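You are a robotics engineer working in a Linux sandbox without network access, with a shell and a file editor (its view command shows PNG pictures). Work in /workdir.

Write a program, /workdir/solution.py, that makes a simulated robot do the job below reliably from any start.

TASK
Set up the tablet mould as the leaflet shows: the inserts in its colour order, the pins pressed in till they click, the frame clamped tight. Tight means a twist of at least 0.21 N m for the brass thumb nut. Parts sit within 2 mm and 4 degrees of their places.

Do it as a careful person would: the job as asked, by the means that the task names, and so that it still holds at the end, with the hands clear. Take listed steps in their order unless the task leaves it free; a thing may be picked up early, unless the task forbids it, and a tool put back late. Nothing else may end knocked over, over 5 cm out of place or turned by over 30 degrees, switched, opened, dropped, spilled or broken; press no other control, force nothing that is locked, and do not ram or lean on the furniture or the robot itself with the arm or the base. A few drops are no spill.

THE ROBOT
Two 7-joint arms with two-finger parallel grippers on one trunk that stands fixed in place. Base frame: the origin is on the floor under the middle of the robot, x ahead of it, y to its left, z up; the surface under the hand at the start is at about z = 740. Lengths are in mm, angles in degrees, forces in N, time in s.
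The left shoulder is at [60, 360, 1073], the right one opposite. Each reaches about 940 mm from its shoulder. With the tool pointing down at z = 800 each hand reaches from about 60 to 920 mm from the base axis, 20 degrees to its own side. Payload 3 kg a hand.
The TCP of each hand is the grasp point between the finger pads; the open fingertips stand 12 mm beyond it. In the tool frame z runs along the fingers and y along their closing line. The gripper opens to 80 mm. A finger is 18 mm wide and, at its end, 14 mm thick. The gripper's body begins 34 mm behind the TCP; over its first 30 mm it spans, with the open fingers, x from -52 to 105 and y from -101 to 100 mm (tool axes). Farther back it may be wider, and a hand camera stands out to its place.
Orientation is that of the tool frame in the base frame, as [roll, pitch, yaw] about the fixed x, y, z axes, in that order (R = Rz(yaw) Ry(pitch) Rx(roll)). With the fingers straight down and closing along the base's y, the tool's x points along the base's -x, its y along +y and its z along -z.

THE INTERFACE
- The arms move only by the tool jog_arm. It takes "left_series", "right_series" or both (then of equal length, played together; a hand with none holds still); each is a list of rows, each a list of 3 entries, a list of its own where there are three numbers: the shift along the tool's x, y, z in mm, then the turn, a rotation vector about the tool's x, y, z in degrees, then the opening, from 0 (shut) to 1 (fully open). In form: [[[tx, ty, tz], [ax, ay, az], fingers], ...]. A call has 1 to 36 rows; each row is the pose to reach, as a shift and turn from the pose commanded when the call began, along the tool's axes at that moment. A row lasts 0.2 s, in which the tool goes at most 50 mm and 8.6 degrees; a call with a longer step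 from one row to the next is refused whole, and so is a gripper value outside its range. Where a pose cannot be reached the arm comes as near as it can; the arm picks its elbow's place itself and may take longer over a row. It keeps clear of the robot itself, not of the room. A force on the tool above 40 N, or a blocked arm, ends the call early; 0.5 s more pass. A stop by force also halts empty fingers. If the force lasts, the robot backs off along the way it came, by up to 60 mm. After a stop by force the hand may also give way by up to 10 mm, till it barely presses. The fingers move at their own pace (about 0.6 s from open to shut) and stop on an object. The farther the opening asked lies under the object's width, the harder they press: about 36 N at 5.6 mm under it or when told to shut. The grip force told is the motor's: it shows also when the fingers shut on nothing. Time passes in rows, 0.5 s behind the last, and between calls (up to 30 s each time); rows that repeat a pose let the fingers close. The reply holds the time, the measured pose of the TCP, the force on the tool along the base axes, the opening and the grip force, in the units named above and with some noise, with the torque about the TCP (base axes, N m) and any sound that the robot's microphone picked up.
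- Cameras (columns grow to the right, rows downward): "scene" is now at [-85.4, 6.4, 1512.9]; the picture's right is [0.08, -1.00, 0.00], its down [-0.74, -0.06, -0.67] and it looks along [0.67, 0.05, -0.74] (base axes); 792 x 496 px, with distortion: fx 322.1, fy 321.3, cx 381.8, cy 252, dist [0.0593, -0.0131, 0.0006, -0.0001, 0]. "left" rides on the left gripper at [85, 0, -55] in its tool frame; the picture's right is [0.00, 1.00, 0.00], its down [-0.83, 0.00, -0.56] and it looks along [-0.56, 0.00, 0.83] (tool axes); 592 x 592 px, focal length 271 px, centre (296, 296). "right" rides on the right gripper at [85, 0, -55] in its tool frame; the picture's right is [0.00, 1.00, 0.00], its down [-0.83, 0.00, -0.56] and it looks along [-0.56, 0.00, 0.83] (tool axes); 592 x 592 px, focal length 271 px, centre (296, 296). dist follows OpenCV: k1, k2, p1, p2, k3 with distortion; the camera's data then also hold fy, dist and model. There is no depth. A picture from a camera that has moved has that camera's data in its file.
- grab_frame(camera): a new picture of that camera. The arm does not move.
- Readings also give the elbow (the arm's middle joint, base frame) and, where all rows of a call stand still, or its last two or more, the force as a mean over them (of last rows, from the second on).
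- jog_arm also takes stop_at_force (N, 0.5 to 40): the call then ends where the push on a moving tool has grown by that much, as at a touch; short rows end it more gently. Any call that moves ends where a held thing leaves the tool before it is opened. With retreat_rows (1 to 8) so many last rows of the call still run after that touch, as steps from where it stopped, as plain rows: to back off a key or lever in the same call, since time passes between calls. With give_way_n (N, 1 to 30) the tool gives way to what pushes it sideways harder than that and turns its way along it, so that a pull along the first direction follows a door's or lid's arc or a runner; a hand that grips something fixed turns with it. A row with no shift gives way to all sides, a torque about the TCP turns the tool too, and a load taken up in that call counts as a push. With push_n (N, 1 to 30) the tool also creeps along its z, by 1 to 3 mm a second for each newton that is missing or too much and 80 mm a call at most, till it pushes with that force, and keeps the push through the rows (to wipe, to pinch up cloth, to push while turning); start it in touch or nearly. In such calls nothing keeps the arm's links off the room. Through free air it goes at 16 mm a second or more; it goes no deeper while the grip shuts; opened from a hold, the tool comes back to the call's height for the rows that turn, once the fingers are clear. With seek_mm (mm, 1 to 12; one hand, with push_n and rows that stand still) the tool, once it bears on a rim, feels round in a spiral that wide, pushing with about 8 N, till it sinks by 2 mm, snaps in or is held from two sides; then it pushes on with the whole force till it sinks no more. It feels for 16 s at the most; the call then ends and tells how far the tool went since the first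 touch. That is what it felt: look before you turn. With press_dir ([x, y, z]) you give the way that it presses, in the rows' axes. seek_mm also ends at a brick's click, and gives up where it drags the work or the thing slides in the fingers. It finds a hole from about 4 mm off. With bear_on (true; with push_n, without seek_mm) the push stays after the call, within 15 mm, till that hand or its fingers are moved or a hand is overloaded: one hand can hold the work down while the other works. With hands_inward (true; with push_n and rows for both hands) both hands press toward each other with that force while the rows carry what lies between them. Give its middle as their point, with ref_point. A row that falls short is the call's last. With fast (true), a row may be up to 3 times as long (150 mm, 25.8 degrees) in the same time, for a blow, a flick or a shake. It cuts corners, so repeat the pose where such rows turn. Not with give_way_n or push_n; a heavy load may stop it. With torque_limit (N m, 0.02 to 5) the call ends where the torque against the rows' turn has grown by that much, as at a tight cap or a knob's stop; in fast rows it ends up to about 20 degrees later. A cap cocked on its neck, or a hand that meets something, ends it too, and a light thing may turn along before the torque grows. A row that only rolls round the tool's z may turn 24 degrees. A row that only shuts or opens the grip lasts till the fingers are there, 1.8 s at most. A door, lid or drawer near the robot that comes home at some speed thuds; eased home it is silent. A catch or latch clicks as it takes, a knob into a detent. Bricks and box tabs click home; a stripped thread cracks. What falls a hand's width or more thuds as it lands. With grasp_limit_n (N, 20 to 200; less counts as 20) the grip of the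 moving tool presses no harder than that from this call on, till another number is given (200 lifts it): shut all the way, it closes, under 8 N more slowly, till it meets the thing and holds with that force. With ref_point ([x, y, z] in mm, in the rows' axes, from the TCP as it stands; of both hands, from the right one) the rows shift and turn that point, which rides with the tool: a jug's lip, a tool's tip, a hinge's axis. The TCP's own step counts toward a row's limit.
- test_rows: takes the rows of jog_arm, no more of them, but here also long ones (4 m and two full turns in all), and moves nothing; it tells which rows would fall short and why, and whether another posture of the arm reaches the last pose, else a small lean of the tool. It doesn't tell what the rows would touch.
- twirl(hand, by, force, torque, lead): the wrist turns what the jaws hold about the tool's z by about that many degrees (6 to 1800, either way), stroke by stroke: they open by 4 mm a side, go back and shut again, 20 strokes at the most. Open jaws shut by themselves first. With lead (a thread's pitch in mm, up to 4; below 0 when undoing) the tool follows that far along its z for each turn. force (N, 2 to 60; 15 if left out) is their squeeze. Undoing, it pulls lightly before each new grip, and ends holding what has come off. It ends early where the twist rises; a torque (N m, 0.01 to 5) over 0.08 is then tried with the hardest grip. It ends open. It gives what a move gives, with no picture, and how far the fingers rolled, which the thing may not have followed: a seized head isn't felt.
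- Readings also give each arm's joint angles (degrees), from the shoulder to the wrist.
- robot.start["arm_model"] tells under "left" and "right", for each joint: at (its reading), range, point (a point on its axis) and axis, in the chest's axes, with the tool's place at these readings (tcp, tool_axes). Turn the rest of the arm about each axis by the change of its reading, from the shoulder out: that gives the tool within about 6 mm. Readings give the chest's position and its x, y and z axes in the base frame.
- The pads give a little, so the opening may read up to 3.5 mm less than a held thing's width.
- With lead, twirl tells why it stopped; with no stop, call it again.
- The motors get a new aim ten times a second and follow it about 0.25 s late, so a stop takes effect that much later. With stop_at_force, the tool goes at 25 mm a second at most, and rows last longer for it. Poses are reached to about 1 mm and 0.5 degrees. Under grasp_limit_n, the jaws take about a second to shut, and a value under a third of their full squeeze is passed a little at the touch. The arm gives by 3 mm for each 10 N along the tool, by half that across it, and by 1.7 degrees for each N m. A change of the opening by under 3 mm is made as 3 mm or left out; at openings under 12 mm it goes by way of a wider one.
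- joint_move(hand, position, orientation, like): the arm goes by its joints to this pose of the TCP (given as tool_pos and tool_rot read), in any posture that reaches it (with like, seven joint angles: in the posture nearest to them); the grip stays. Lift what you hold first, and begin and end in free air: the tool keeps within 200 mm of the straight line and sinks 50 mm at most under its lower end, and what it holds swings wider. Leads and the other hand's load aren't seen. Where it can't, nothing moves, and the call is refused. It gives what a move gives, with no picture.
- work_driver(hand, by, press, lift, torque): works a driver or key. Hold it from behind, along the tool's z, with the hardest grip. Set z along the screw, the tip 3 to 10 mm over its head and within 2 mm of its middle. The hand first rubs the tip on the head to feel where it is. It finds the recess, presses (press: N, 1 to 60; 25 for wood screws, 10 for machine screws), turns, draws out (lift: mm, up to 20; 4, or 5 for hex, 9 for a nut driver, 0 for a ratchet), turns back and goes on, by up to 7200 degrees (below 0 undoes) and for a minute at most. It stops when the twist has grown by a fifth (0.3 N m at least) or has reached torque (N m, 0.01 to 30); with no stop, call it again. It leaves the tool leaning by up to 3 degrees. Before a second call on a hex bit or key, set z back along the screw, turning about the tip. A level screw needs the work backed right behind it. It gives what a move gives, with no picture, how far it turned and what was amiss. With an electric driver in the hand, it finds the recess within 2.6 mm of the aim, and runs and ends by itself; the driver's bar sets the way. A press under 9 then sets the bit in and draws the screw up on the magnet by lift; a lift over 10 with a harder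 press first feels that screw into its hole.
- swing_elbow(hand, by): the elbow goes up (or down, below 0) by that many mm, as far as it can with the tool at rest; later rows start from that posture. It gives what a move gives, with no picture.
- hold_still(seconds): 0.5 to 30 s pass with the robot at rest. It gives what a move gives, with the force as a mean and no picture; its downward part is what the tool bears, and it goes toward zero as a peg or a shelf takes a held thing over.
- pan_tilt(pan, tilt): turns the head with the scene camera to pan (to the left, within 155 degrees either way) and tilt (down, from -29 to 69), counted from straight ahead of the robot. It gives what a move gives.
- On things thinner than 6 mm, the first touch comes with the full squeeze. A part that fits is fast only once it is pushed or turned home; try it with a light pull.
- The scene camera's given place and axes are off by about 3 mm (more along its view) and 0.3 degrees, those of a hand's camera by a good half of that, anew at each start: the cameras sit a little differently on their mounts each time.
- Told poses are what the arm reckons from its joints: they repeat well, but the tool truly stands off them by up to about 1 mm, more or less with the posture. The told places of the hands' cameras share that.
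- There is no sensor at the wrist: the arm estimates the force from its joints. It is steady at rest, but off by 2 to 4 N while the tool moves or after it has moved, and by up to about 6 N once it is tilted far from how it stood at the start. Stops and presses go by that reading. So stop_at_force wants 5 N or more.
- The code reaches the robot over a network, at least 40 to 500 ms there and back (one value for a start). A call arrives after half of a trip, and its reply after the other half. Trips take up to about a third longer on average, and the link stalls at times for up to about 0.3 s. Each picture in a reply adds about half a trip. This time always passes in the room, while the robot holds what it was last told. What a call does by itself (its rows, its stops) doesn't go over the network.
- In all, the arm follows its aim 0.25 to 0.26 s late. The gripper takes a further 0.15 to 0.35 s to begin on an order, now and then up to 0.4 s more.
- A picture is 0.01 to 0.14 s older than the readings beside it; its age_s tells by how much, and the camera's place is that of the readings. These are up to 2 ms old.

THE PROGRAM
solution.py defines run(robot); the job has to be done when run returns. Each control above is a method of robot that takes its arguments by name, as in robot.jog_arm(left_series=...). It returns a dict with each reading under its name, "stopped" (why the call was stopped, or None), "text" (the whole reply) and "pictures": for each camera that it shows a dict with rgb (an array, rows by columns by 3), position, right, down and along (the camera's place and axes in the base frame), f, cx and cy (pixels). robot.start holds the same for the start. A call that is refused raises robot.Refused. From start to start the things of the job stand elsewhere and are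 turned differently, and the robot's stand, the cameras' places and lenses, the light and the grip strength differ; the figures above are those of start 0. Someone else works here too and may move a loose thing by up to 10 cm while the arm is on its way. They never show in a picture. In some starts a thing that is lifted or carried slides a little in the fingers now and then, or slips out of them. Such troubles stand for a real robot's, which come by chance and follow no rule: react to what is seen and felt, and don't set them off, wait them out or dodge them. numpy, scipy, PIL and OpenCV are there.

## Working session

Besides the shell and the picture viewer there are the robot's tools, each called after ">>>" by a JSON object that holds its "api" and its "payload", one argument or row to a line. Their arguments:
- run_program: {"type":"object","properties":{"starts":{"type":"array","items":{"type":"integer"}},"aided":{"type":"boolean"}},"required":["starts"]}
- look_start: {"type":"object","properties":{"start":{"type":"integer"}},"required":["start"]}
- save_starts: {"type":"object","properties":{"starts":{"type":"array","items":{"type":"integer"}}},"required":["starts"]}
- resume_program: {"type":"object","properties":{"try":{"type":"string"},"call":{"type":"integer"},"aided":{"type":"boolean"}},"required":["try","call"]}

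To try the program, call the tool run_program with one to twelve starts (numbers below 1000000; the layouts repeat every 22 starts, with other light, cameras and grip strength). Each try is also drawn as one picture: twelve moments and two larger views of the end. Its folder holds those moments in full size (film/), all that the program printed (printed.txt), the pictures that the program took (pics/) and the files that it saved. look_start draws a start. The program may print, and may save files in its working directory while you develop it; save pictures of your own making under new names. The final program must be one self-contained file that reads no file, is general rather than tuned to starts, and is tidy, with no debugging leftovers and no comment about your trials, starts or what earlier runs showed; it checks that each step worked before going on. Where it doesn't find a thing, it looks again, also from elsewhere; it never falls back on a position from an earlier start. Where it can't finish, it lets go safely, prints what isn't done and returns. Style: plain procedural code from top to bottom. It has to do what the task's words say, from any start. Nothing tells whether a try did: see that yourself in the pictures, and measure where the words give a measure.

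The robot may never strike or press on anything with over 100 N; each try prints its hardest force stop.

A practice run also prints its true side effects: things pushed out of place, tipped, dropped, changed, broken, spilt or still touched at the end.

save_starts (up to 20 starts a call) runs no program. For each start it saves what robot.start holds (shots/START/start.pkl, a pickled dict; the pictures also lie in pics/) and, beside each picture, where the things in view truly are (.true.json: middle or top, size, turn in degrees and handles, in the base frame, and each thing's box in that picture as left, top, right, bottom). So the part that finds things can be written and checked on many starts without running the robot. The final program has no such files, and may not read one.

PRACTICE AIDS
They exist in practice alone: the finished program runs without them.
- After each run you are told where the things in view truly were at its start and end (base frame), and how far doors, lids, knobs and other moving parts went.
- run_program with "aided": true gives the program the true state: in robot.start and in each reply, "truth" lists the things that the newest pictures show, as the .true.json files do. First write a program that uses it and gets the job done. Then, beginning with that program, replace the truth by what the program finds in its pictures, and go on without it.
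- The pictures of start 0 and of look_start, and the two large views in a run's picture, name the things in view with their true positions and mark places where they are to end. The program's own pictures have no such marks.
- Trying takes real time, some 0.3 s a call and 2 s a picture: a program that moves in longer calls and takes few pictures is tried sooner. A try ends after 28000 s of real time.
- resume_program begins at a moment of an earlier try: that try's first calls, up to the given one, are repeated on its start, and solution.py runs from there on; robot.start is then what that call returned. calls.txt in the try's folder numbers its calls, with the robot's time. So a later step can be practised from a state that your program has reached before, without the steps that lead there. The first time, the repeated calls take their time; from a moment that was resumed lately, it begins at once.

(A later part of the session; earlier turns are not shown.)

```bash
cd /workdir; cat > dev/lg.sh <<'E'
#!/bin/sh
# brief log: run from to
awk -v a=${2:-0} -v b=${3:-99999} '$1+0>=a && $1+0<=b && $1 ~ /^[0-9]+$/' /workdir/runs/$1/log.txt | grep -v ' pic ' | awk '!/\. jog/ || /push_n|stopped/' | sed -e 's/np.float64//g; s/np.True_/T/; s/np.False_/F/; s/ cpu0\.[0-9]//; s/  */ /g; s/; the commanded.*//; s/the left tool went since the first touch/went/; s/the right tool went since the first touch/went/; s/stopped in row//' | cut -c1-${W:-200}
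E
chmod +x dev/lg.sh; dev/lg.sh 016_start0 150 420
```

```text
 154 216.6 = measure_hold ('pin[557.9 10.5 878.5] h89 s-62 m0.87 ERR[-0.1 1.5 0.5] tilt26', array([ 8.7, 0. , 19. ]))
 155 221.0 line_up 
 158 224.1 = measure_hold ('pin[690.9 -93.6 826.6] h-142 s-90 m0.90 ERR[0.9 1.4 0.6] tilt2', array([ 8.7, 0.1, 19.1]))
 158 224.1 = locate (T, 'carrier[673.7 6.9 751. ] h-0 s0 m0.74 ERR[-0.3 -1.1 0. ] dy-0.0 tilt0', '0.54')
 158 224.1 = line_up [690.9 -97.2 792.8]
 160 238.3 . jog r 6 [ 691.4 -100.3 791.2] y68.4 t30.9 F [ 0.3 -1.9 -1. ] w 14.1 {'push_n': 25, 'seek_mm': 4} {'went': [-0.2, -3.4, -14.4], 'heard': 'snap'}  6 (right hand): it sank and bears again, o
 162 240.6 press_pin (3,)
 166 245.0 = inspect pin[692.4 -94.7 771.5] h-111 s-89 m0.66 ERR[ 0.4 -0.7 -1.5] tilt0
 166 245.0 = locate (T, 'carrier[673.9 7.7 751. ] h-0 s0 m0.74 ERR[-0.1 -0.3 0. ] dy-0.0 tilt0', '0.80')
 166 245.0 set_pin 
 166 245.0 close_look ('right', 'pin[ 686. -368. 745.6] h-89 s-9 m0.92 ERR[ 1. 0. -0.4] tilt84')
 170 250.6 = close_look pin[ 684.6 -368.5 746.7] h-99 s-2 m0.86 ERR[-0.4 -0.5 0.7] tilt84
 171 250.6 = choose right [ 683.6 -375.4 753.4] cost 1.7 st (7, 0, 0) op 25 tilt 0 yaw 81 direct
 171 250.6 take 
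 180 263.0 hand_over 
 184 269.6 = measure_hold ('pin[559.1 -9.9 877.2] h-90 s-61 m0.79 ERR[ 0.1 -0.9 0.2] tilt26', array([-7.5, 0.1, 7.1]))
 191 277.1 = measure_hold ('pin[559. -10.1 877.4] h-90 s-60 m0.74 ERR[-0. -1.1 0.4] tilt26', array([10.1, -0. , 20.6]))
 192 281.4 line_up 
 195 284.8 = measure_hold ('pin[692.3 110.1 827.6] h132 s-90 m0.81 ERR[ 0.3 -0.9 0.6] tilt4', array([ 9.7, -0. , 20.2]))
 195 284.8 = locate (T, 'carrier[673.5 8.1 751. ] h0 s0 m0.74 ERR[-0.5 0.1 0. ] dy0.0 tilt0', '0.65')
 195 284.8 = line_up [690.7 111.7 794.3]
 197 290.6 . jog l 6 [690.5 111.3 790.7] y-59.7 t31.0 F [0.6 1.9 2.2] w 13.9 {'push_n': 25, 'seek_mm': 4} {'went': [-0.4, 0.5, -12.2], 'heard': 'snap'}  6 (left hand): it sank and bears again, or is h
 199 292.9 press_pin (0,)
 203 297.4 = inspect pin[691.5 109.9 770.3] h60 s-90 m0.58 ERR[-0.5 -0.1 -1.7] tilt0
 203 297.4 = locate (T, 'carrier[672.8 7.7 751. ] h-0 s0 m0.74 ERR[-1.2 -0.3 0. ] dy-0.0 tilt0', '0.81')
 203 297.4 set_pin 
 204 301.1 close_look ('right', 'pin[508.8 -49. 750.3] h0 s8 m0.87 ERR[-0.2 0. -0.7] tilt98')
 208 307.1 = locate (T, 'frame[565.4 -5. 745. ] h-0 s0 m0.81 ERR[0.4 0. 0. ] dy-0.2 tilt0', '0.78')
 208 307.1 = close_look pin[508.7 -49. 751.1] h-1 s10 m0.90 ERR[-0.3 -0. 0.1] tilt98
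 209 307.1 = choose right [519.5 -49.2 762.3] cost 6.3 st (11, 0, 0) op 25 tilt 7 yaw -1 direct
 209 307.1 take 
 217 318.9 hand_over 
 221 326.6 = measure_hold ('pin[558.2 -5.1 880.7] h-89 s-58 m0.89 ERR[ 0.2 -0.1 -1.3] tilt31', array([11.4, -0. , 10.3]))
 228 334.5 = measure_hold ('pin[558.6 -4.8 882. ] h-90 s-59 m0.81 ERR[-0.4 -0.8 -0. ] tilt31', array([ 8.9, 0. , 19. ]))
 229 339.0 line_up 
 232 342.4 = measure_hold ('pin[691. 41.1 823.9] h123 s-84 m0.89 ERR[ 1. -0.9 -1.1] tilt1', array([10.5, 0. , 21.8]))
 232 342.4 = locate (T, 'carrier[673.8 7.9 751. ] h0 s0 m0.74 ERR[-0.2 -0.1 0. ] dy0.1 tilt0', '0.61')
 234 345.1 = measure_hold ('pin[691. 42.1 827.4] h120 s-90 m0.82 ERR[ 1. 0.1 -0.6] tilt4', array([10.4, 0. , 21.8]))
 234 345.1 = locate (F, 'carrier[673.8 7.9 751. ] h0 s0 m0.74 ERR[-0.2 -0.1 0. ] dy0.1 tilt0', '0.45')
 234 345.1 !! line_up RuntimeError('the carrier is no longer where it was')
 234 345.1 !! set_pin RuntimeError('the carrier is no longer where it was')
 234 345.1 free_hands 
 235 347.2 lay_down 
 240 356.5 survey ((40, -50, 12),)
 248 366.7 = survey {'left': array([ 3.4, -1.4, -2.8]), 'right': array([-0.6, 0.9, 1.2])}
 248 366.7 set_pin 
 249 374.6 close_look ('left', 'pin[579.4 276.4 747.8] h122 s-2 m0.87 ERR[-0.6 0.4 1.8] tilt84')
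 253 379.8 = close_look pin[581.2 276.6 743.7] h119 s-6 m0.70 ERR[ 1.2 0.6 -2.3] tilt84
 254 379.8 = choose left [579.3 280.1 753. ] cost 9.2 st (4, 0, 0) op 25 tilt 0 yaw -61 direct
 254 379.8 take 
 262 390.9 hand_over 
 266 397.4 = measure_hold ('pin[557.7 10.6 872.7] h89 s-63 m0.98 ERR[-0.3 -1.4 -0.3] tilt31', array([-3.8, 0.1, 9.5]))
 273 404.8 = measure_hold ('pin[557.8 10.3 872.3] h90 s-62 m0.82 ERR[ 0.8 -1.7 -0.7] tilt31', array([11.1, 0. , 20.2]))
 274 409.2 line_up 
 277 412.5 = measure_hold ('pin[689.4 -24.9 826.4] h73 s-89 m0.86 ERR[-0.6 -1.9 -0.6] tilt3', array([11.3, 0. , 20.2]))
 277 412.5 = locate (T, 'carrier[673.6 7.9 751. ] h-0 s0 m0.61 ERR[-0.4 -0.1 0. ] dy-0.2 tilt0', '0.50')
 277 412.5 = line_up [691.3 -26. 795.1] cpu1.0
 279 422.2 . jog r 6 [690.4 -27.4 794. ] y60.7 t28.8 F [-1.7 -1.9 -0.1] w 14.1 {'push_n': 25, 'seek_mm': 4} {'went': [-1.2, -1.1, -13.7], 'heard': 'snap'}  6 (right hand): it sank and bears again, or 
 281 424.6 press_pin (2,)
 285 428.8 = inspect pin[691.8 -26. 770.3] h-23 s-89 m0.70 ERR[ 0.8 -0. -1.7] tilt1
 285 428.8 = locate (T, 'carrier[673.6 8.1 751. ] h-0 s0 m0.61 ERR[-0.4 0.1 0. ] dy-0.1 tilt0', '0.76')
 285 428.8 set_pin 
 285 428.8 close_look ('right', 'pin[ 836.9 -212.4 745.4] h63 s-4 m0.84 ERR[ 0.9 0.6 -0.6] tilt84')
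 289 435.5 = close_look pin[ 836.3 -212.4 746.6] h61 s-3 m0.91 ERR[0.3 0.6 0.6] tilt84
 290 435.5 = choose right [ 827.1 -229.1 755.7] cost 29.8 st (-19, 0, 0) op 31 tilt 7 yaw 61 RELAY cpu1.8
 290 435.5 take 
 299 449.2 lay_down 
 304 457.3 close_look ('right', 'pin[ 689.4 -233.7 745.3] h60 s-6 m0.00 ERR[ -2.6 -139.7 -27.7] tilt0')
 308 463.4 = close_look pin[ 686.6 -232.7 746. ] h57 s-6 m0.88 ERR[0.6 0.3 0. ] tilt84
 309 463.4 = choose right [ 690.5 -226.9 753. ] cost 3.7 st (7, 0, 0) op 25 tilt 0 yaw 57 direct
 309 463.4 take 
 318 475.0 hand_over 
 322 484.3 = measure_hold ('pin[559.3 -10. 877.4] h-90 s-63 m0.91 ERR[ 0.3 -1. -1.6] tilt27', array([6.4, 0. , 7.3]))
 329 492.2 = measure_hold ('pin[559.9 -9.4 878. ] h-90 s-63 m0.83 ERR[-0.1 -0.4 0. ] tilt27', array([ 9.9, 0.1, 19.5]))
 330 496.6 line_up 
 333 500.0 = measure_hold ('pin[692.1 41.6 826.4] h156 s-90 m0.90 ERR[ 0.1 -0.4 -0.6] tilt1', array([ 9.8, 0.1, 19.7]))
 333 500.0 = locate (T, 'carrier[673.8 8.3 751. ] h0 s0 m0.61 ERR[-0.2 0.3 0. ] dy0.2 tilt0', '0.57')
 333 500.0 = line_up [690.8 43.7 793.9] cpu1.0
 336 507.9 . jog l 6 [691.2 43.2 792.8] y-59.8 t30.9 F [ 1.2 -0.4 0.6] w 14.1 {'push_n': 25, 'seek_mm': 4} {'went': [0.4, -0.3, -6.4], 'heard': 'snap'}  6 (left hand): it sank and bears again, or is h
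 338 510.2 press_pin (1,)
 342 514.7 = inspect pin[692.6 42.4 768.6] h-155 s-89 m0.67 ERR[ 0.6 0.4 -3.4] tilt1
 342 514.7 = locate (T, 'carrier[673.6 8.3 751. ] h0 s0 m0.61 ERR[-0.4 0.3 0. ] dy0.0 tilt0', '0.77')
 342 514.7 set_frame 
 342 514.7 close_look ('left', 'frame[565. -4.2 744.7] h-0 s-0 m0.83 ERR[-0. 0.8 -0.3] dy-0.0 tilt0')
 346 519.5 = locate (T, 'carrier[672.6 8.5 751. ] h0 s0 m0.61 ERR[-1.4 0.5 0. ] dy0.2 tilt0', '0.66') cpu1.2
 346 519.5 = locate (T, 'frame[565.3 -4.7 745. ] h-0 s0 m0.83 ERR[0.3 0.3 0. ] dy-0.1 tilt0', '0.69')
 346 519.5 = close_look frame[565.3 -4.7 745. ] h-0 s0 m1.00 ERR[0.3 0.3 0. ] dy-0.1 tilt0 cpu1.8
 347 519.5 = choose left [565.3 -4.7 753.5] cost 1.6 st (0, 0, 5) op 38 tilt 0 yaw -0 direct
 347 519.5 take 
 355 532.9 line_up 
 358 535.6 = measure_hold ('frame[672.1 9. 836.6] h-0 s-0 m0.79 ERR[ 0.1 -0. -0.4] dy-0.1 tilt0', array([-0.2, 0.1, 8.5]))
 358 535.6 = locate (T, 'carrier[673. 9. 751.] h0 s0 m0.61 ERR[-1. 1. 0.] dy0.1 tilt0', '0.70')
 358 535.6 = line_up [672.8 8.9 785.5] cpu1.1
 368 551.5 = inspect frame[673.4 8.8 776.2] h0 s-0 m0.59 ERR[ 0.4 0.8 -0.8] dy0.1 tilt0
 368 551.5 = locate (T, 'carrier[673.3 9.3 751. ] h0 s0 m0.61 ERR[-0.7 1.3 0. ] dy0.0 tilt0', '0.68')
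 368 551.5 draw_near (0,)
 368 551.5 draw_near (1,)
 368 551.5 start_nut (0,)
 368 551.5 draw_near (0,)
 369 556.5 close_look ('right', 'nut[ 754.5 -268.6 748. ] h-5 s-0 m0.93 ERR[-0.5 0.4 -0. ]')
 373 562.3 = close_look nut[ 755. -268.9 748. ] h3 s0 m0.85 ERR[-0. 0.1 -0. ]
 374 562.3 = choose right [ 755. -268.9 756. ] cost 25.0 st (0, 0, 8) op 44 tilt 0 yaw 48 RELAY
 374 562.3 take 
 381 572.8 lay_down 
 387 584.5 close_look ('left', 'nut[ 560. -100. 748.] h30 s0 m0.00 ERR[-220. -2. 0.]')
 391 591.1 = locate (F, 'carrier[673.3 9.3 751. ] h0 s0 m0.61 ERR[-0.7 1.3 0. ] dy0.0 tilt0', '0.37')
 391 591.1 = close_look nut[560.3 -99.4 747.9] h-6 s-0 m0.83 ERR[ 0.3 0.6 -0.1] cpu1.1
 392 591.1 = choose left [560.3 -99.4 755.9] cost 0.1 st (0, 0, 8) op 44 tilt 0 yaw -81 direct
 392 591.1 take 
 400 603.4 line_up 
 403 607.0 = measure_hold ('nut[672.6 160.3 841.3] h0 s-0 m0.94 ERR[-0.4 -0.7 0.3]', array([-0.9, -0.3, 7.8]))
 403 607.0 = locate (F, 'carrier[673.3 9.3 751. ] h0 s0 m0.61 ERR[-0.7 1.3 0. ] dy0.0 tilt0', '0.52')
 403 607.0 !! line_up RuntimeError('the carrier is no longer where it was')
 403 607.0 !! start_nut RuntimeError('the carrier is no longer where it was')
 403 607.0 free_hands 
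 404 608.4 lay_down 
 409 616.4 survey ((40, -50, 12),)
 417 625.5 !! survey RuntimeError('the carrier is not to be seen')
 417 625.5 free_hands 
 417 625.5 survey ((-10, 50, -12),)
```

```bash
cd /workdir; ls; ls dev runs; wc -l dev/p*.py; cat dev/build.sh; cat dev/p1.py
```

```text
a.png
all.txt
b.png
dev
m0.png
m1.png
pics
runs
shots
solution.py
start0
dev:
build.sh
data.py
dbg.py
e1.py
e2.py
e3.py
e4.py
e5.py
e6.py
e7.py
geo.py
lg.sh
lib0.py
mont.py
p1.py
p2.py
p3.py
p4.py
p5.py
rep.py
s1.py

runs:
003_start7
004_start0
005_start0
006_start0
007_start0
008_start0
009_start0
010_start0
011_start0
012_start0
013_start0
013_start12
013_start15
013_start16
013_start2
013_start21
013_start7
013_start8
014_start0
014_start17
014_start19
014_start3
015_start0
016_start0
016_start17
016_start19
016_start3
  426 dev/p1.py
  160 dev/p2.py
  336 dev/p3.py
  299 dev/p4.py
  438 dev/p5.py
 1659 total
#!/bin/sh
cd /workdir; cat dev/p[1-5].py > /tmp/pp.py
if [ "$1" = final ]; then cp /tmp/pp.py solution.py; else cat /tmp/pp.py dev/dbg.py $1 > solution.py; fi
python3 -c "import ast;ast.parse(open('/workdir/solution.py').read())" && python3 -c "import sys;sys.path.insert(0,'/workdir');import solution"; rm -rf __pycache__
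"""Set up the tablet mould: inserts, core pins, clamp frame, thumb nuts.

Lengths are in mm and angles in degrees. A thing is a dict with its kind, its
centre p and its axes R in the base frame. Things are found by fitting their
outlines to the pictures of the hand cameras.
"""
import heapq
import itertools

import cv2
import numpy as np

TABLE = 740.0
UP = np.array([0.0, 0.0, 1.0])
SIDE = {'left': 1, 'right': -1}
OTHER = {'left': 'right', 'right': 'left'}
# Hue and saturation against a grey table.
TINT = {'red': (8, 0.6), 'pink': (-9, 0.36), 'blue': (206, 0.36), 'green': (109, 0.3),
        'purple': (273, 0.25), 'brass': (41, 0.5), 'wood': (31, 0.36)}
COLOURS = ('pink', 'blue', 'green', 'purple')

# Length, width and height. The x axis of an insert or the carrier points to the pin holes,
# that of a pin from its head to its tip.
SIZE = {'carrier': (99, 335, 22), 'frame': (86, 326, 10), 'block': (45, 160, 20),
        'insert': (74, 52, 18), 'nut': (28, 28, 16), 'pin': (52, 15, 15)}
POCKETS = (102, 34, -34, -102)
POCKET_DEPTH = 8
HOLE = 18
STUDS = (152, -152)
# Heights above the middle of the carrier.
STUD_TOP = 44
PIN_SEAT = 21

# The camera on a hand, in the tool frame.
CAMERA = np.array([85.0, 0.0, -55.0])
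CAMERA_PITCH = 34.1

state = {}


# ---------------------------------------------------------------- geometry

def matrix(vector):
    return cv2.Rodrigues(np.radians(np.array(vector, float)))[0]


def rotvec(R):
    return np.degrees(cv2.Rodrigues(R)[0][:, 0])


def turn(axis, angle):
    return matrix([angle * (name == axis) for name in 'xyz'])


def swing_onto(a, b):
    """The shortest turn from one direction to another, as a rotation vector."""
    axis = np.cross(a, b)
    return axis / max(norm(axis), 1e-9) * np.degrees(np.arctan2(norm(axis), np.dot(a, b)))


def norm(v):
    return np.linalg.norm(v, axis=-1)


def heading(v):
    return np.degrees(np.arctan2(v[1], v[0]))


def wrap(angle):
    return (angle + 180) % 360 - 180


def grid(*axes):
    return np.stack(np.meshgrid(*axes, indexing='ij'), -1).astype(float)


def points(thing, local):
    return thing['p'] + np.asarray(local, float) @ thing['R'].T


def lying(kind, xy, yaw, colour=None):
    """A thing that lies flat on the table."""
    return {'kind': kind, 'colour': colour, 'R': turn('z', yaw),
            'p': np.array([xy[0], xy[1], TABLE + SIZE[kind][2] / 2])}


def oblong(length, width, y=0.0, corner=0.0):
    """Corners of a rectangle, anticlockwise, with points along its sides."""
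    a, b = length / 2, width / 2
    ends = np.array([[a, corner - b], [a, b - corner], [a - corner, b], [corner - a, b],
                     [-a, b - corner], [-a, corner - b], [corner - a, -b], [a - corner, -b]])
    sides = [np.linspace(p, q, int(np.ceil(norm(q - p) / 20)), endpoint=False)
             for p, q in zip(ends, np.roll(ends, -1, 0))]
    return np.vstack(sides) + [0, y]


def ring(radius, count, x=0.0, y=0.0):
    angle = (np.arange(count) + 0.5) * 2 * np.pi / count
    return np.stack([x + radius * np.cos(angle), y + radius * np.sin(angle)], -1)


def level(loop, z):
    return np.column_stack([loop, np.broadcast_to(z, len(loop))])


def prism(loop, low, high):
    return np.vstack([level(loop, low), level(loop, high)])


OUTLINE = {'carrier': oblong(99.5, 335, corner=3), 'frame': oblong(86, 326, corner=3),
           'block': oblong(45, 160, corner=2), 'insert': oblong(74, 52, corner=1.5),
           'nut': ring(13.6, 20)}
WINDOWS = [oblong(66.5, 46, y)[::-1] for y in POCKETS]
RIMS = [oblong(77.5, 56, y)[::-1] for y in POCKETS]
PIN_HEAD = prism(ring(7.5, 20), -26, -12)[:, [2, 0, 1]]
PIN_STEM = ((-10, 13, 4.5), (15, 25, 3.0))
PIN_TIP = 26
NUT_COLLAR = 4
# Edges of one open finger pad as the hand's camera sees them, in the tool frame.
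PAD = np.array([[[9.1, 48.5, 9.1], [9.1, 41, 9.1]], [[-8.3, 39.7, -1], [-8.3, 39.7, -5]],
                [[-8.3, 41, -5.8], [-8.3, 47, -5.8]], [[9.1, 49.1, -4.4], [9.1, 49.1, 8]]])
PADS = np.vstack([PAD, PAD[:, ::-1] * [1, -1, 1]])


# ---------------------------------------------------------------- pictures

def project(view, P):
    d = (P - view['C']) @ view['M'].T
    return view['c'] + view['f'] * d[..., :2] / np.maximum(d[..., 2:], 1.0)


def rays(view, uv):
    d = (np.asarray(uv, float) - view['c']) / view['f']
    return np.concatenate([d, np.ones_like(d[..., :1])], -1) @ view['M']


def on_plane(view, uv, z):
    d = rays(view, uv)
    return view['C'] + d * (z - view['C'][2]) / np.minimum(d[..., 2:], -0.01)


def sample(image, uv):
    """Values of an image at a list or a table of pixels; 0 outside."""
    table = np.atleast_2d(np.clip(uv[..., 0], -9, 9999)), np.atleast_2d(np.clip(uv[..., 1], -9, 9999))
    values = cv2.remap(image, table[0].astype(np.float32), table[1].astype(np.float32), cv2.INTER_LINEAR)
    return values.reshape(uv.shape[:-1] + image.shape[2:])


def hide(view, solid):
    hull = cv2.convexHull(np.clip(project(view, solid), -5000, 5000).astype(np.int32))
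    cv2.fillConvexPoly(view['free'], hull, 0)
    cv2.polylines(view['free'], [hull], True, 0, 5)


def make_view(picture, hand, p, R, opening):
    """A picture with its camera, balanced to a grey table, and the pixels that the hand leaves free."""
    image = cv2.GaussianBlur(picture['rgb'].astype(np.float32), (0, 0), 0.8)
    view = {'hand': hand, 'p': p, 'R': R, 'f': picture['f'], 'channels': {},
            'c': np.array([picture['cx'], picture['cy']]) - 0.5,
            'C': p + R @ (CAMERA + state['mount'].get(hand, 0)),
            'M': (R @ turn('y', -CAMERA_PITCH) @ turn('z', 90)).T,
            'free': np.zeros(image.shape[:2], np.float32)}
    view['free'][4:500, 4:-4] = 1
    for side in (1, -1):
        for y, z in (((-1, 15), (-10, 10)), ((5, 21), (-20, 0)), ((7, 28), (-40, -18))):
            hide(view, points(view, grid((-11, 11), side * (opening / 2 + np.array(y)), z).reshape(-1, 3)))
    if hand not in state['gain']:
        state['gain'][hand] = 128 / table_colour(view, image)
    view['image'] = image * state['gain'][hand].astype(np.float32)
    return view


def table_colour(view, image):
    """The most common grey in the working area."""
    uv = project(view, grid(np.arange(520, 800, 5), np.arange(-400, 400, 5), [TABLE]).reshape(-1, 3))
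    rgb = sample(image, uv)[sample(view['free'], uv) > 0.9]
    rgb = rgb[(np.ptp(rgb, axis=1) < 0.25 * rgb.max(1)) & (rgb.max(1) > 60)]
    warmth = np.log(rgb[:, 0] / rgb[:, 2])
    mode = np.percentile(warmth, 30)
    for _ in range(5):
        near = abs(warmth - mode) < 0.025
        mode = warmth[near].mean()
    return np.median(rgb[near], 0)


def channel(view, name):
    """How light or dark each pixel is, or how strongly it shows a named colour."""
    if name not in view['channels']:
        r, g, b = cv2.split(view['image'])
        if name in TINT:
            hue, saturation = TINT[name]
            chroma = (r - (g + b) / 2 + 0.866j * (g - b)) * np.exp(-1j * np.radians(hue)) / saturation
            values = np.maximum(chroma.real - 1.5 * abs(chroma.imag), 0) * 6 / np.sqrt(view['image'].max(2) + 15)
        else:
            values = (r + g + b) / (-3 if name == 'dark' else 3)
        view['channels'][name] = values.astype(np.float32)
    return view['channels'][name]


def coloured(view, name, share):
    """Mask of the pixels that have at least this share of a colour's saturation."""
    return (channel(view, name) > share * 6 * np.sqrt(view['image'].max(2) + 15)) & (view['free'] > 0)


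def blobs(mask, least=6):
    count, labels, stats, _ = cv2.connectedComponentsWithStats(mask.astype(np.uint8))
    return [np.argwhere(labels == k)[:, ::-1].astype(float) for k in range(1, count) if stats[k, 4] >= least]


# ---------------------------------------------------------------- outlines and their fit

def closed(loop):
    return loop, np.roll(loop, -1, 0)


def hull_edges(view, solid):
    order = cv2.convexHull(project(view, solid).astype(np.float32), clockwise=True, returnPoints=False)
    return closed(solid[order[:, 0]])


def wall_edges(thing, view, loop):
    """Silhouette of upright walls: the foot of those that face the camera, the top of the others."""
    a, b = closed(loop)
    along, eye = b - a, ((view['C'] - thing['p']) @ thing['R'])[:2] - a
    z = np.sign(along[:, 0] * eye[:, 1] - along[:, 1] * eye[:, 0]) * SIZE[thing['kind']][2] / 2
    return points(thing, level(a, z)), points(thing, level(b, z))


def pin_axes(pin, view):
    side = np.cross(view['C'] - pin['p'], pin['R'][:, 0])
    return pin['R'][:, 0], side / norm(side)


def stem_slant(pin, view):
    """The angle between a pin's axis and the streaks of light on its stem, and how clear they are."""
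    axis, side = pin_axes(pin, view)
    slant, clear = 0.0, 1.0
    for start, end, radius in PIN_STEM:
        at = grid(np.arange(start, end, 0.5), np.arange(-radius - 1, radius + 1.1, 0.5))
        uv = project(view, pin['p'] + at @ np.array([axis, side]))
        along, across = np.gradient(sample(channel(view, 'light'), uv))
        seen = (sample(view['free'], uv) > 0.9) & (sample(channel(view, 'red'), uv) < 8)
        weight = seen * across / (np.hypot(along, across) + 4) * (abs(along) < 0.6 * abs(across) + 1)
        slant, clear = slant - (weight * along).sum(), clear + (weight * across).sum()
    return np.degrees(slant / clear), clear


def edges(thing, view):
    """The edges that a thing shows: (starts, ends), channel, whether the channel falls outward."""
    kind = thing['kind']
    if kind == 'pad':
        return [((points(thing, PADS[:, 0]), points(thing, PADS[:, 1])), 'dark', True)]
    if kind == 'pin':
        axis, side = pin_axes(thing, view)
        lines = np.array([[thing['p'] + axis * s + side * r * sign for s in (a, b)]
                          for a, b, r in PIN_STEM for sign in (1, -1)])
        return [(hull_edges(view, points(thing, PIN_HEAD)), 'red', True),
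                ((lines[:, 0], lines[:, 1]), 'light', False)]
    top = SIZE[kind][2] / 2
    if kind == 'frame':
        return [(wall_edges(thing, view, loop), 'dark', True) for loop in [OUTLINE[kind]] + WINDOWS]
    if kind == 'nut':
        return [(hull_edges(view, points(thing, prism(OUTLINE[kind], NUT_COLLAR - top, top))), 'brass', True)]
    if kind != 'carrier':
        shape = prism(OUTLINE[kind], -top, top) * thing.get('squash', 1)
        return [(hull_edges(view, points(thing, shape)), thing['colour'], True)]
    found = [(closed(points(thing, level(OUTLINE[kind], top))), 'light', True)]
    if thing.get('framed'):
        return found + [(wall_edges(frame_seat(thing), view, OUTLINE['frame']), 'dark', True)]
    for k, y in enumerate(POCKETS):
        if k in thing.get('filled', {}):
            found += edges(insert_seat(thing, k, thing['filled'][k]), view)
        else:
            A, B = wall_edges(thing, view, RIMS[k])
            upper = A[:, 2] > thing['p'][2]
            hole = level(ring(3.1, 12, HOLE, y), top - POCKET_DEPTH - 1.5)
            found += [((A[upper], B[upper]), 'light', False), (closed(points(thing, hole)), 'dark', True)]
    return found


def probe(thing, view, reach, rough=True):
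    """Points on the visible edges, their normals in the picture, and the contrast across them."""
    steps = np.arange(-reach - 1, reach + 1.01, 0.5)
    found = []
    for (A, B), name, signed in edges(thing, view):
        if not (signed or rough):
            continue
        along = project(view, B) - project(view, A)
        length = np.clip(norm(along), 1e-6, 90)
        ends = np.cumsum(length)
        at = np.arange(1, length.sum(), 2.5)
        if len(at) == 0:
            continue
        k = np.searchsorted(ends, at)
        P = B[k] + (A - B)[k] * ((ends[k] - at) / length[k])[:, None]
        normal = along[k, ::-1] * [-1, 1] / np.maximum(norm(along[k]), 1e-6)[:, None]
        across = project(view, P)[:, None] + steps[:, None] * normal[:, None]
        seen = sample(view['free'], across).min(1) > 0.9
        values = sample(channel(view, name), across)
        fall = (values[:, :-4] - values[:, 4:]) / (16 if name == 'light' else 32)
        found.append((P[seen], normal[seen], (fall if signed else abs(fall))[seen], seen))
    return [np.concatenate(part) for part in zip(*found)] if found else None


def match(thing, views):
    """Share of a thing's visible outline that the pictures confirm; 0 if little of it is in view."""
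    hits = []
    for view in views:
        found = probe(thing, view, 0.5)
        if found and found[3].mean() > 0.3:
            hits.append(np.clip(found[2].max(1), 0, 1))
    return np.concatenate(hits).mean() if hits else 0.0


FLAT = (50, 50, 0.3, 0.05, 0.05, 50)


def fit(thing, views, slack=FLAT, reaches=(8, 6, 4, 3, 2, 2)):
    """Move a thing onto its edges in the pictures.

    slack tells how far it may be off along and about its own axes, reaches how many pixels
    away each round looks for the edges.
    """
    thing, moved = dict(thing), np.zeros(6)
    stiffness = np.diag(1 / np.array(slack, float) ** 2)
    for reach in reaches:
        H, g = stiffness.copy(), -stiffness @ moved
        for view in views:
            if thing['kind'] == 'pin':
                slant, clear = stem_slant(thing, view)
                J = np.append(np.zeros(3), np.cross(*pin_axes(thing, view)) @ thing['R'])
                H += np.outer(J, J) * clear / 8000
                g += J * slant * clear / 8000
            found = probe(thing, view, reach, rough=thing['kind'] != 'pin')
            if not found or len(found[0]) == 0:
                continue
            P, normal, fall, _ = found
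            offsets = np.arange(-reach, reach + 0.01, 0.5)
            weights = np.maximum(fall * np.exp(-0.5 * (offsets / reach) ** 2), 1e-6)
            best = offsets[weights.argmax(1)]
            weights = np.maximum(fall, 1e-6) ** 3 * (abs(offsets - best[:, None]) <= 1)
            gap = weights @ offsets / weights.sum(1)
            trust = np.clip(fall.max(1), 0, 1) ** 2 / (1 + (2 * gap / reach) ** 2) ** 2 / 4
            d = (P - view['C']) @ view['M'].T
            pull = np.column_stack([normal, -(normal * d[:, :2]).sum(1) / d[:, 2]]) * view['f'] / d[:, 2:]
            pull = pull @ view['M'] @ thing['R']
            J = np.hstack([pull, np.radians(np.cross((P - thing['p']) @ thing['R'], pull))])
            H += J.T @ (J * trust[:, None])
            g += J.T @ (gap * trust)
        step = np.linalg.solve(H, g)
        moved += step
        thing['p'] = thing['p'] + thing['R'] @ step[:3]
        thing['R'] = thing['R'] @ matrix(step[3:])
    thing['match'] = match(thing, views)
    return thing


def best_of(things):
    return max(things, key=lambda thing: thing['match'], default=None)


def scan(thing, view, yaws, size=256, cell=3.0):
    """The likeliest places of a large thing around where it is given, by correlating edge directions."""
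    z = thing['p'][2] + SIZE[thing['kind']][2] / 2
    span = (np.arange(size) - size // 2) * cell
    uv = project(view, grid(thing['p'][0] + span, thing['p'][1] + span, [z])[:, :, 0])
    free = cv2.erode(sample(view['free'], uv), np.ones((3, 3))) > 0.9
    if thing['kind'] == 'carrier' and not thing.get('framed'):
        free &= cv2.erode(sample(channel(view, 'light'), uv), np.ones((5, 5))) > 55
    spectra, places = {}, []
    for yaw in yaws:
        total = 0
        turned = dict(thing, R=turn('z', yaw))
        kernels = {}
        for (A, B), name, signed in edges(turned, view):
            a, b = ((on_plane(view, project(view, P), z) - thing['p'])[:, :2] / cell for P in (A, B))
            at = np.round(np.linspace(a, b, 8, endpoint=False)).astype(int) % size
            along = (b - a) @ [1, 1j]
            inward = 1j * along / np.maximum(abs(along), 1e-6)
            kernel = kernels.setdefault((name, signed), np.zeros((size, size), complex))
            np.add.at(kernel, (at[..., 0], at[..., 1]), abs(along) * inward ** (2 - signed))
        for (name, signed), kernel in kernels.items():
            if (name, signed) not in spectra:
                dx, dy = np.gradient(cv2.GaussianBlur(sample(channel(view, name), uv), (0, 0), 0.7))
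                slope = (dx + 1j * dy) / (np.hypot(dx, dy) + 4) * free
                spectra[name, signed] = np.fft.fft2(slope ** (2 - signed))
            total = total + spectra[name, signed] * np.conj(np.fft.fft2(kernel))
        score = np.fft.ifft2(total).real
        i, j = np.unravel_index(score.argmax(), score.shape)
        places.append((score[i, j], dict(turned, p=thing['p'] + [span[i], span[j], 0])))
    return [place for _, place in sorted(places, key=lambda pair: -pair[0])[:4]]


# ---------------------------------------------------------------- where the parts belong

def insert_seat(carrier, k, colour):
    height = SIZE['carrier'][2] / 2 + SIZE['insert'][2] / 2 - POCKET_DEPTH
    return {'kind': 'insert', 'colour': colour, 'R': carrier['R'], 'p': points(carrier, [0, POCKETS[k], height])}


def frame_seat(carrier):
    height = SIZE['carrier'][2] / 2 + SIZE['insert'][2] - POCKET_DEPTH + SIZE['frame'][2] / 2
    return {'kind': 'frame', 'colour': None, 'R': carrier['R'], 'p': points(carrier, [0, 0, height])}


def pin_seat(carrier, k):
    return {'kind': 'pin', 'colour': 'red', 'R': carrier['R'] @ turn('y', 90),
            'p': points(carrier, [HOLE, POCKETS[k], PIN_SEAT])}


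def nut_seat(carrier, k, gap=0):
    height = (SIZE['frame'][2] + SIZE['nut'][2]) / 2 + gap
    return {'kind': 'nut', 'colour': 'brass', 'R': carrier['R'], 'p': points(frame_seat(carrier), [0, STUDS[k], height])}


def stud_top(carrier, k):
    return points(carrier, [0, STUDS[k], STUD_TOP])


def mount_error(view):
    """How far the camera sits off its told place, judged by the open finger pads."""
    view = dict(view, free=np.ones_like(view['free']))
    pads = {'kind': 'pad', 'p': view['p'], 'R': view['R']}
    starts = [dict(pads, p=points(pads, [x, y, x])) for x in (-2.5, 0, 2.5) for y in (-2.5, 0, 2.5)]
    pads = best_of(fit(start, [view], (4, 4, 4, 1e-3, 1e-3, 1e-3), (8, 6, 4, 3, 2, 2)) for start in starts)
    return (view['p'] - pads['p']) @ view['R'], pads['match']
```

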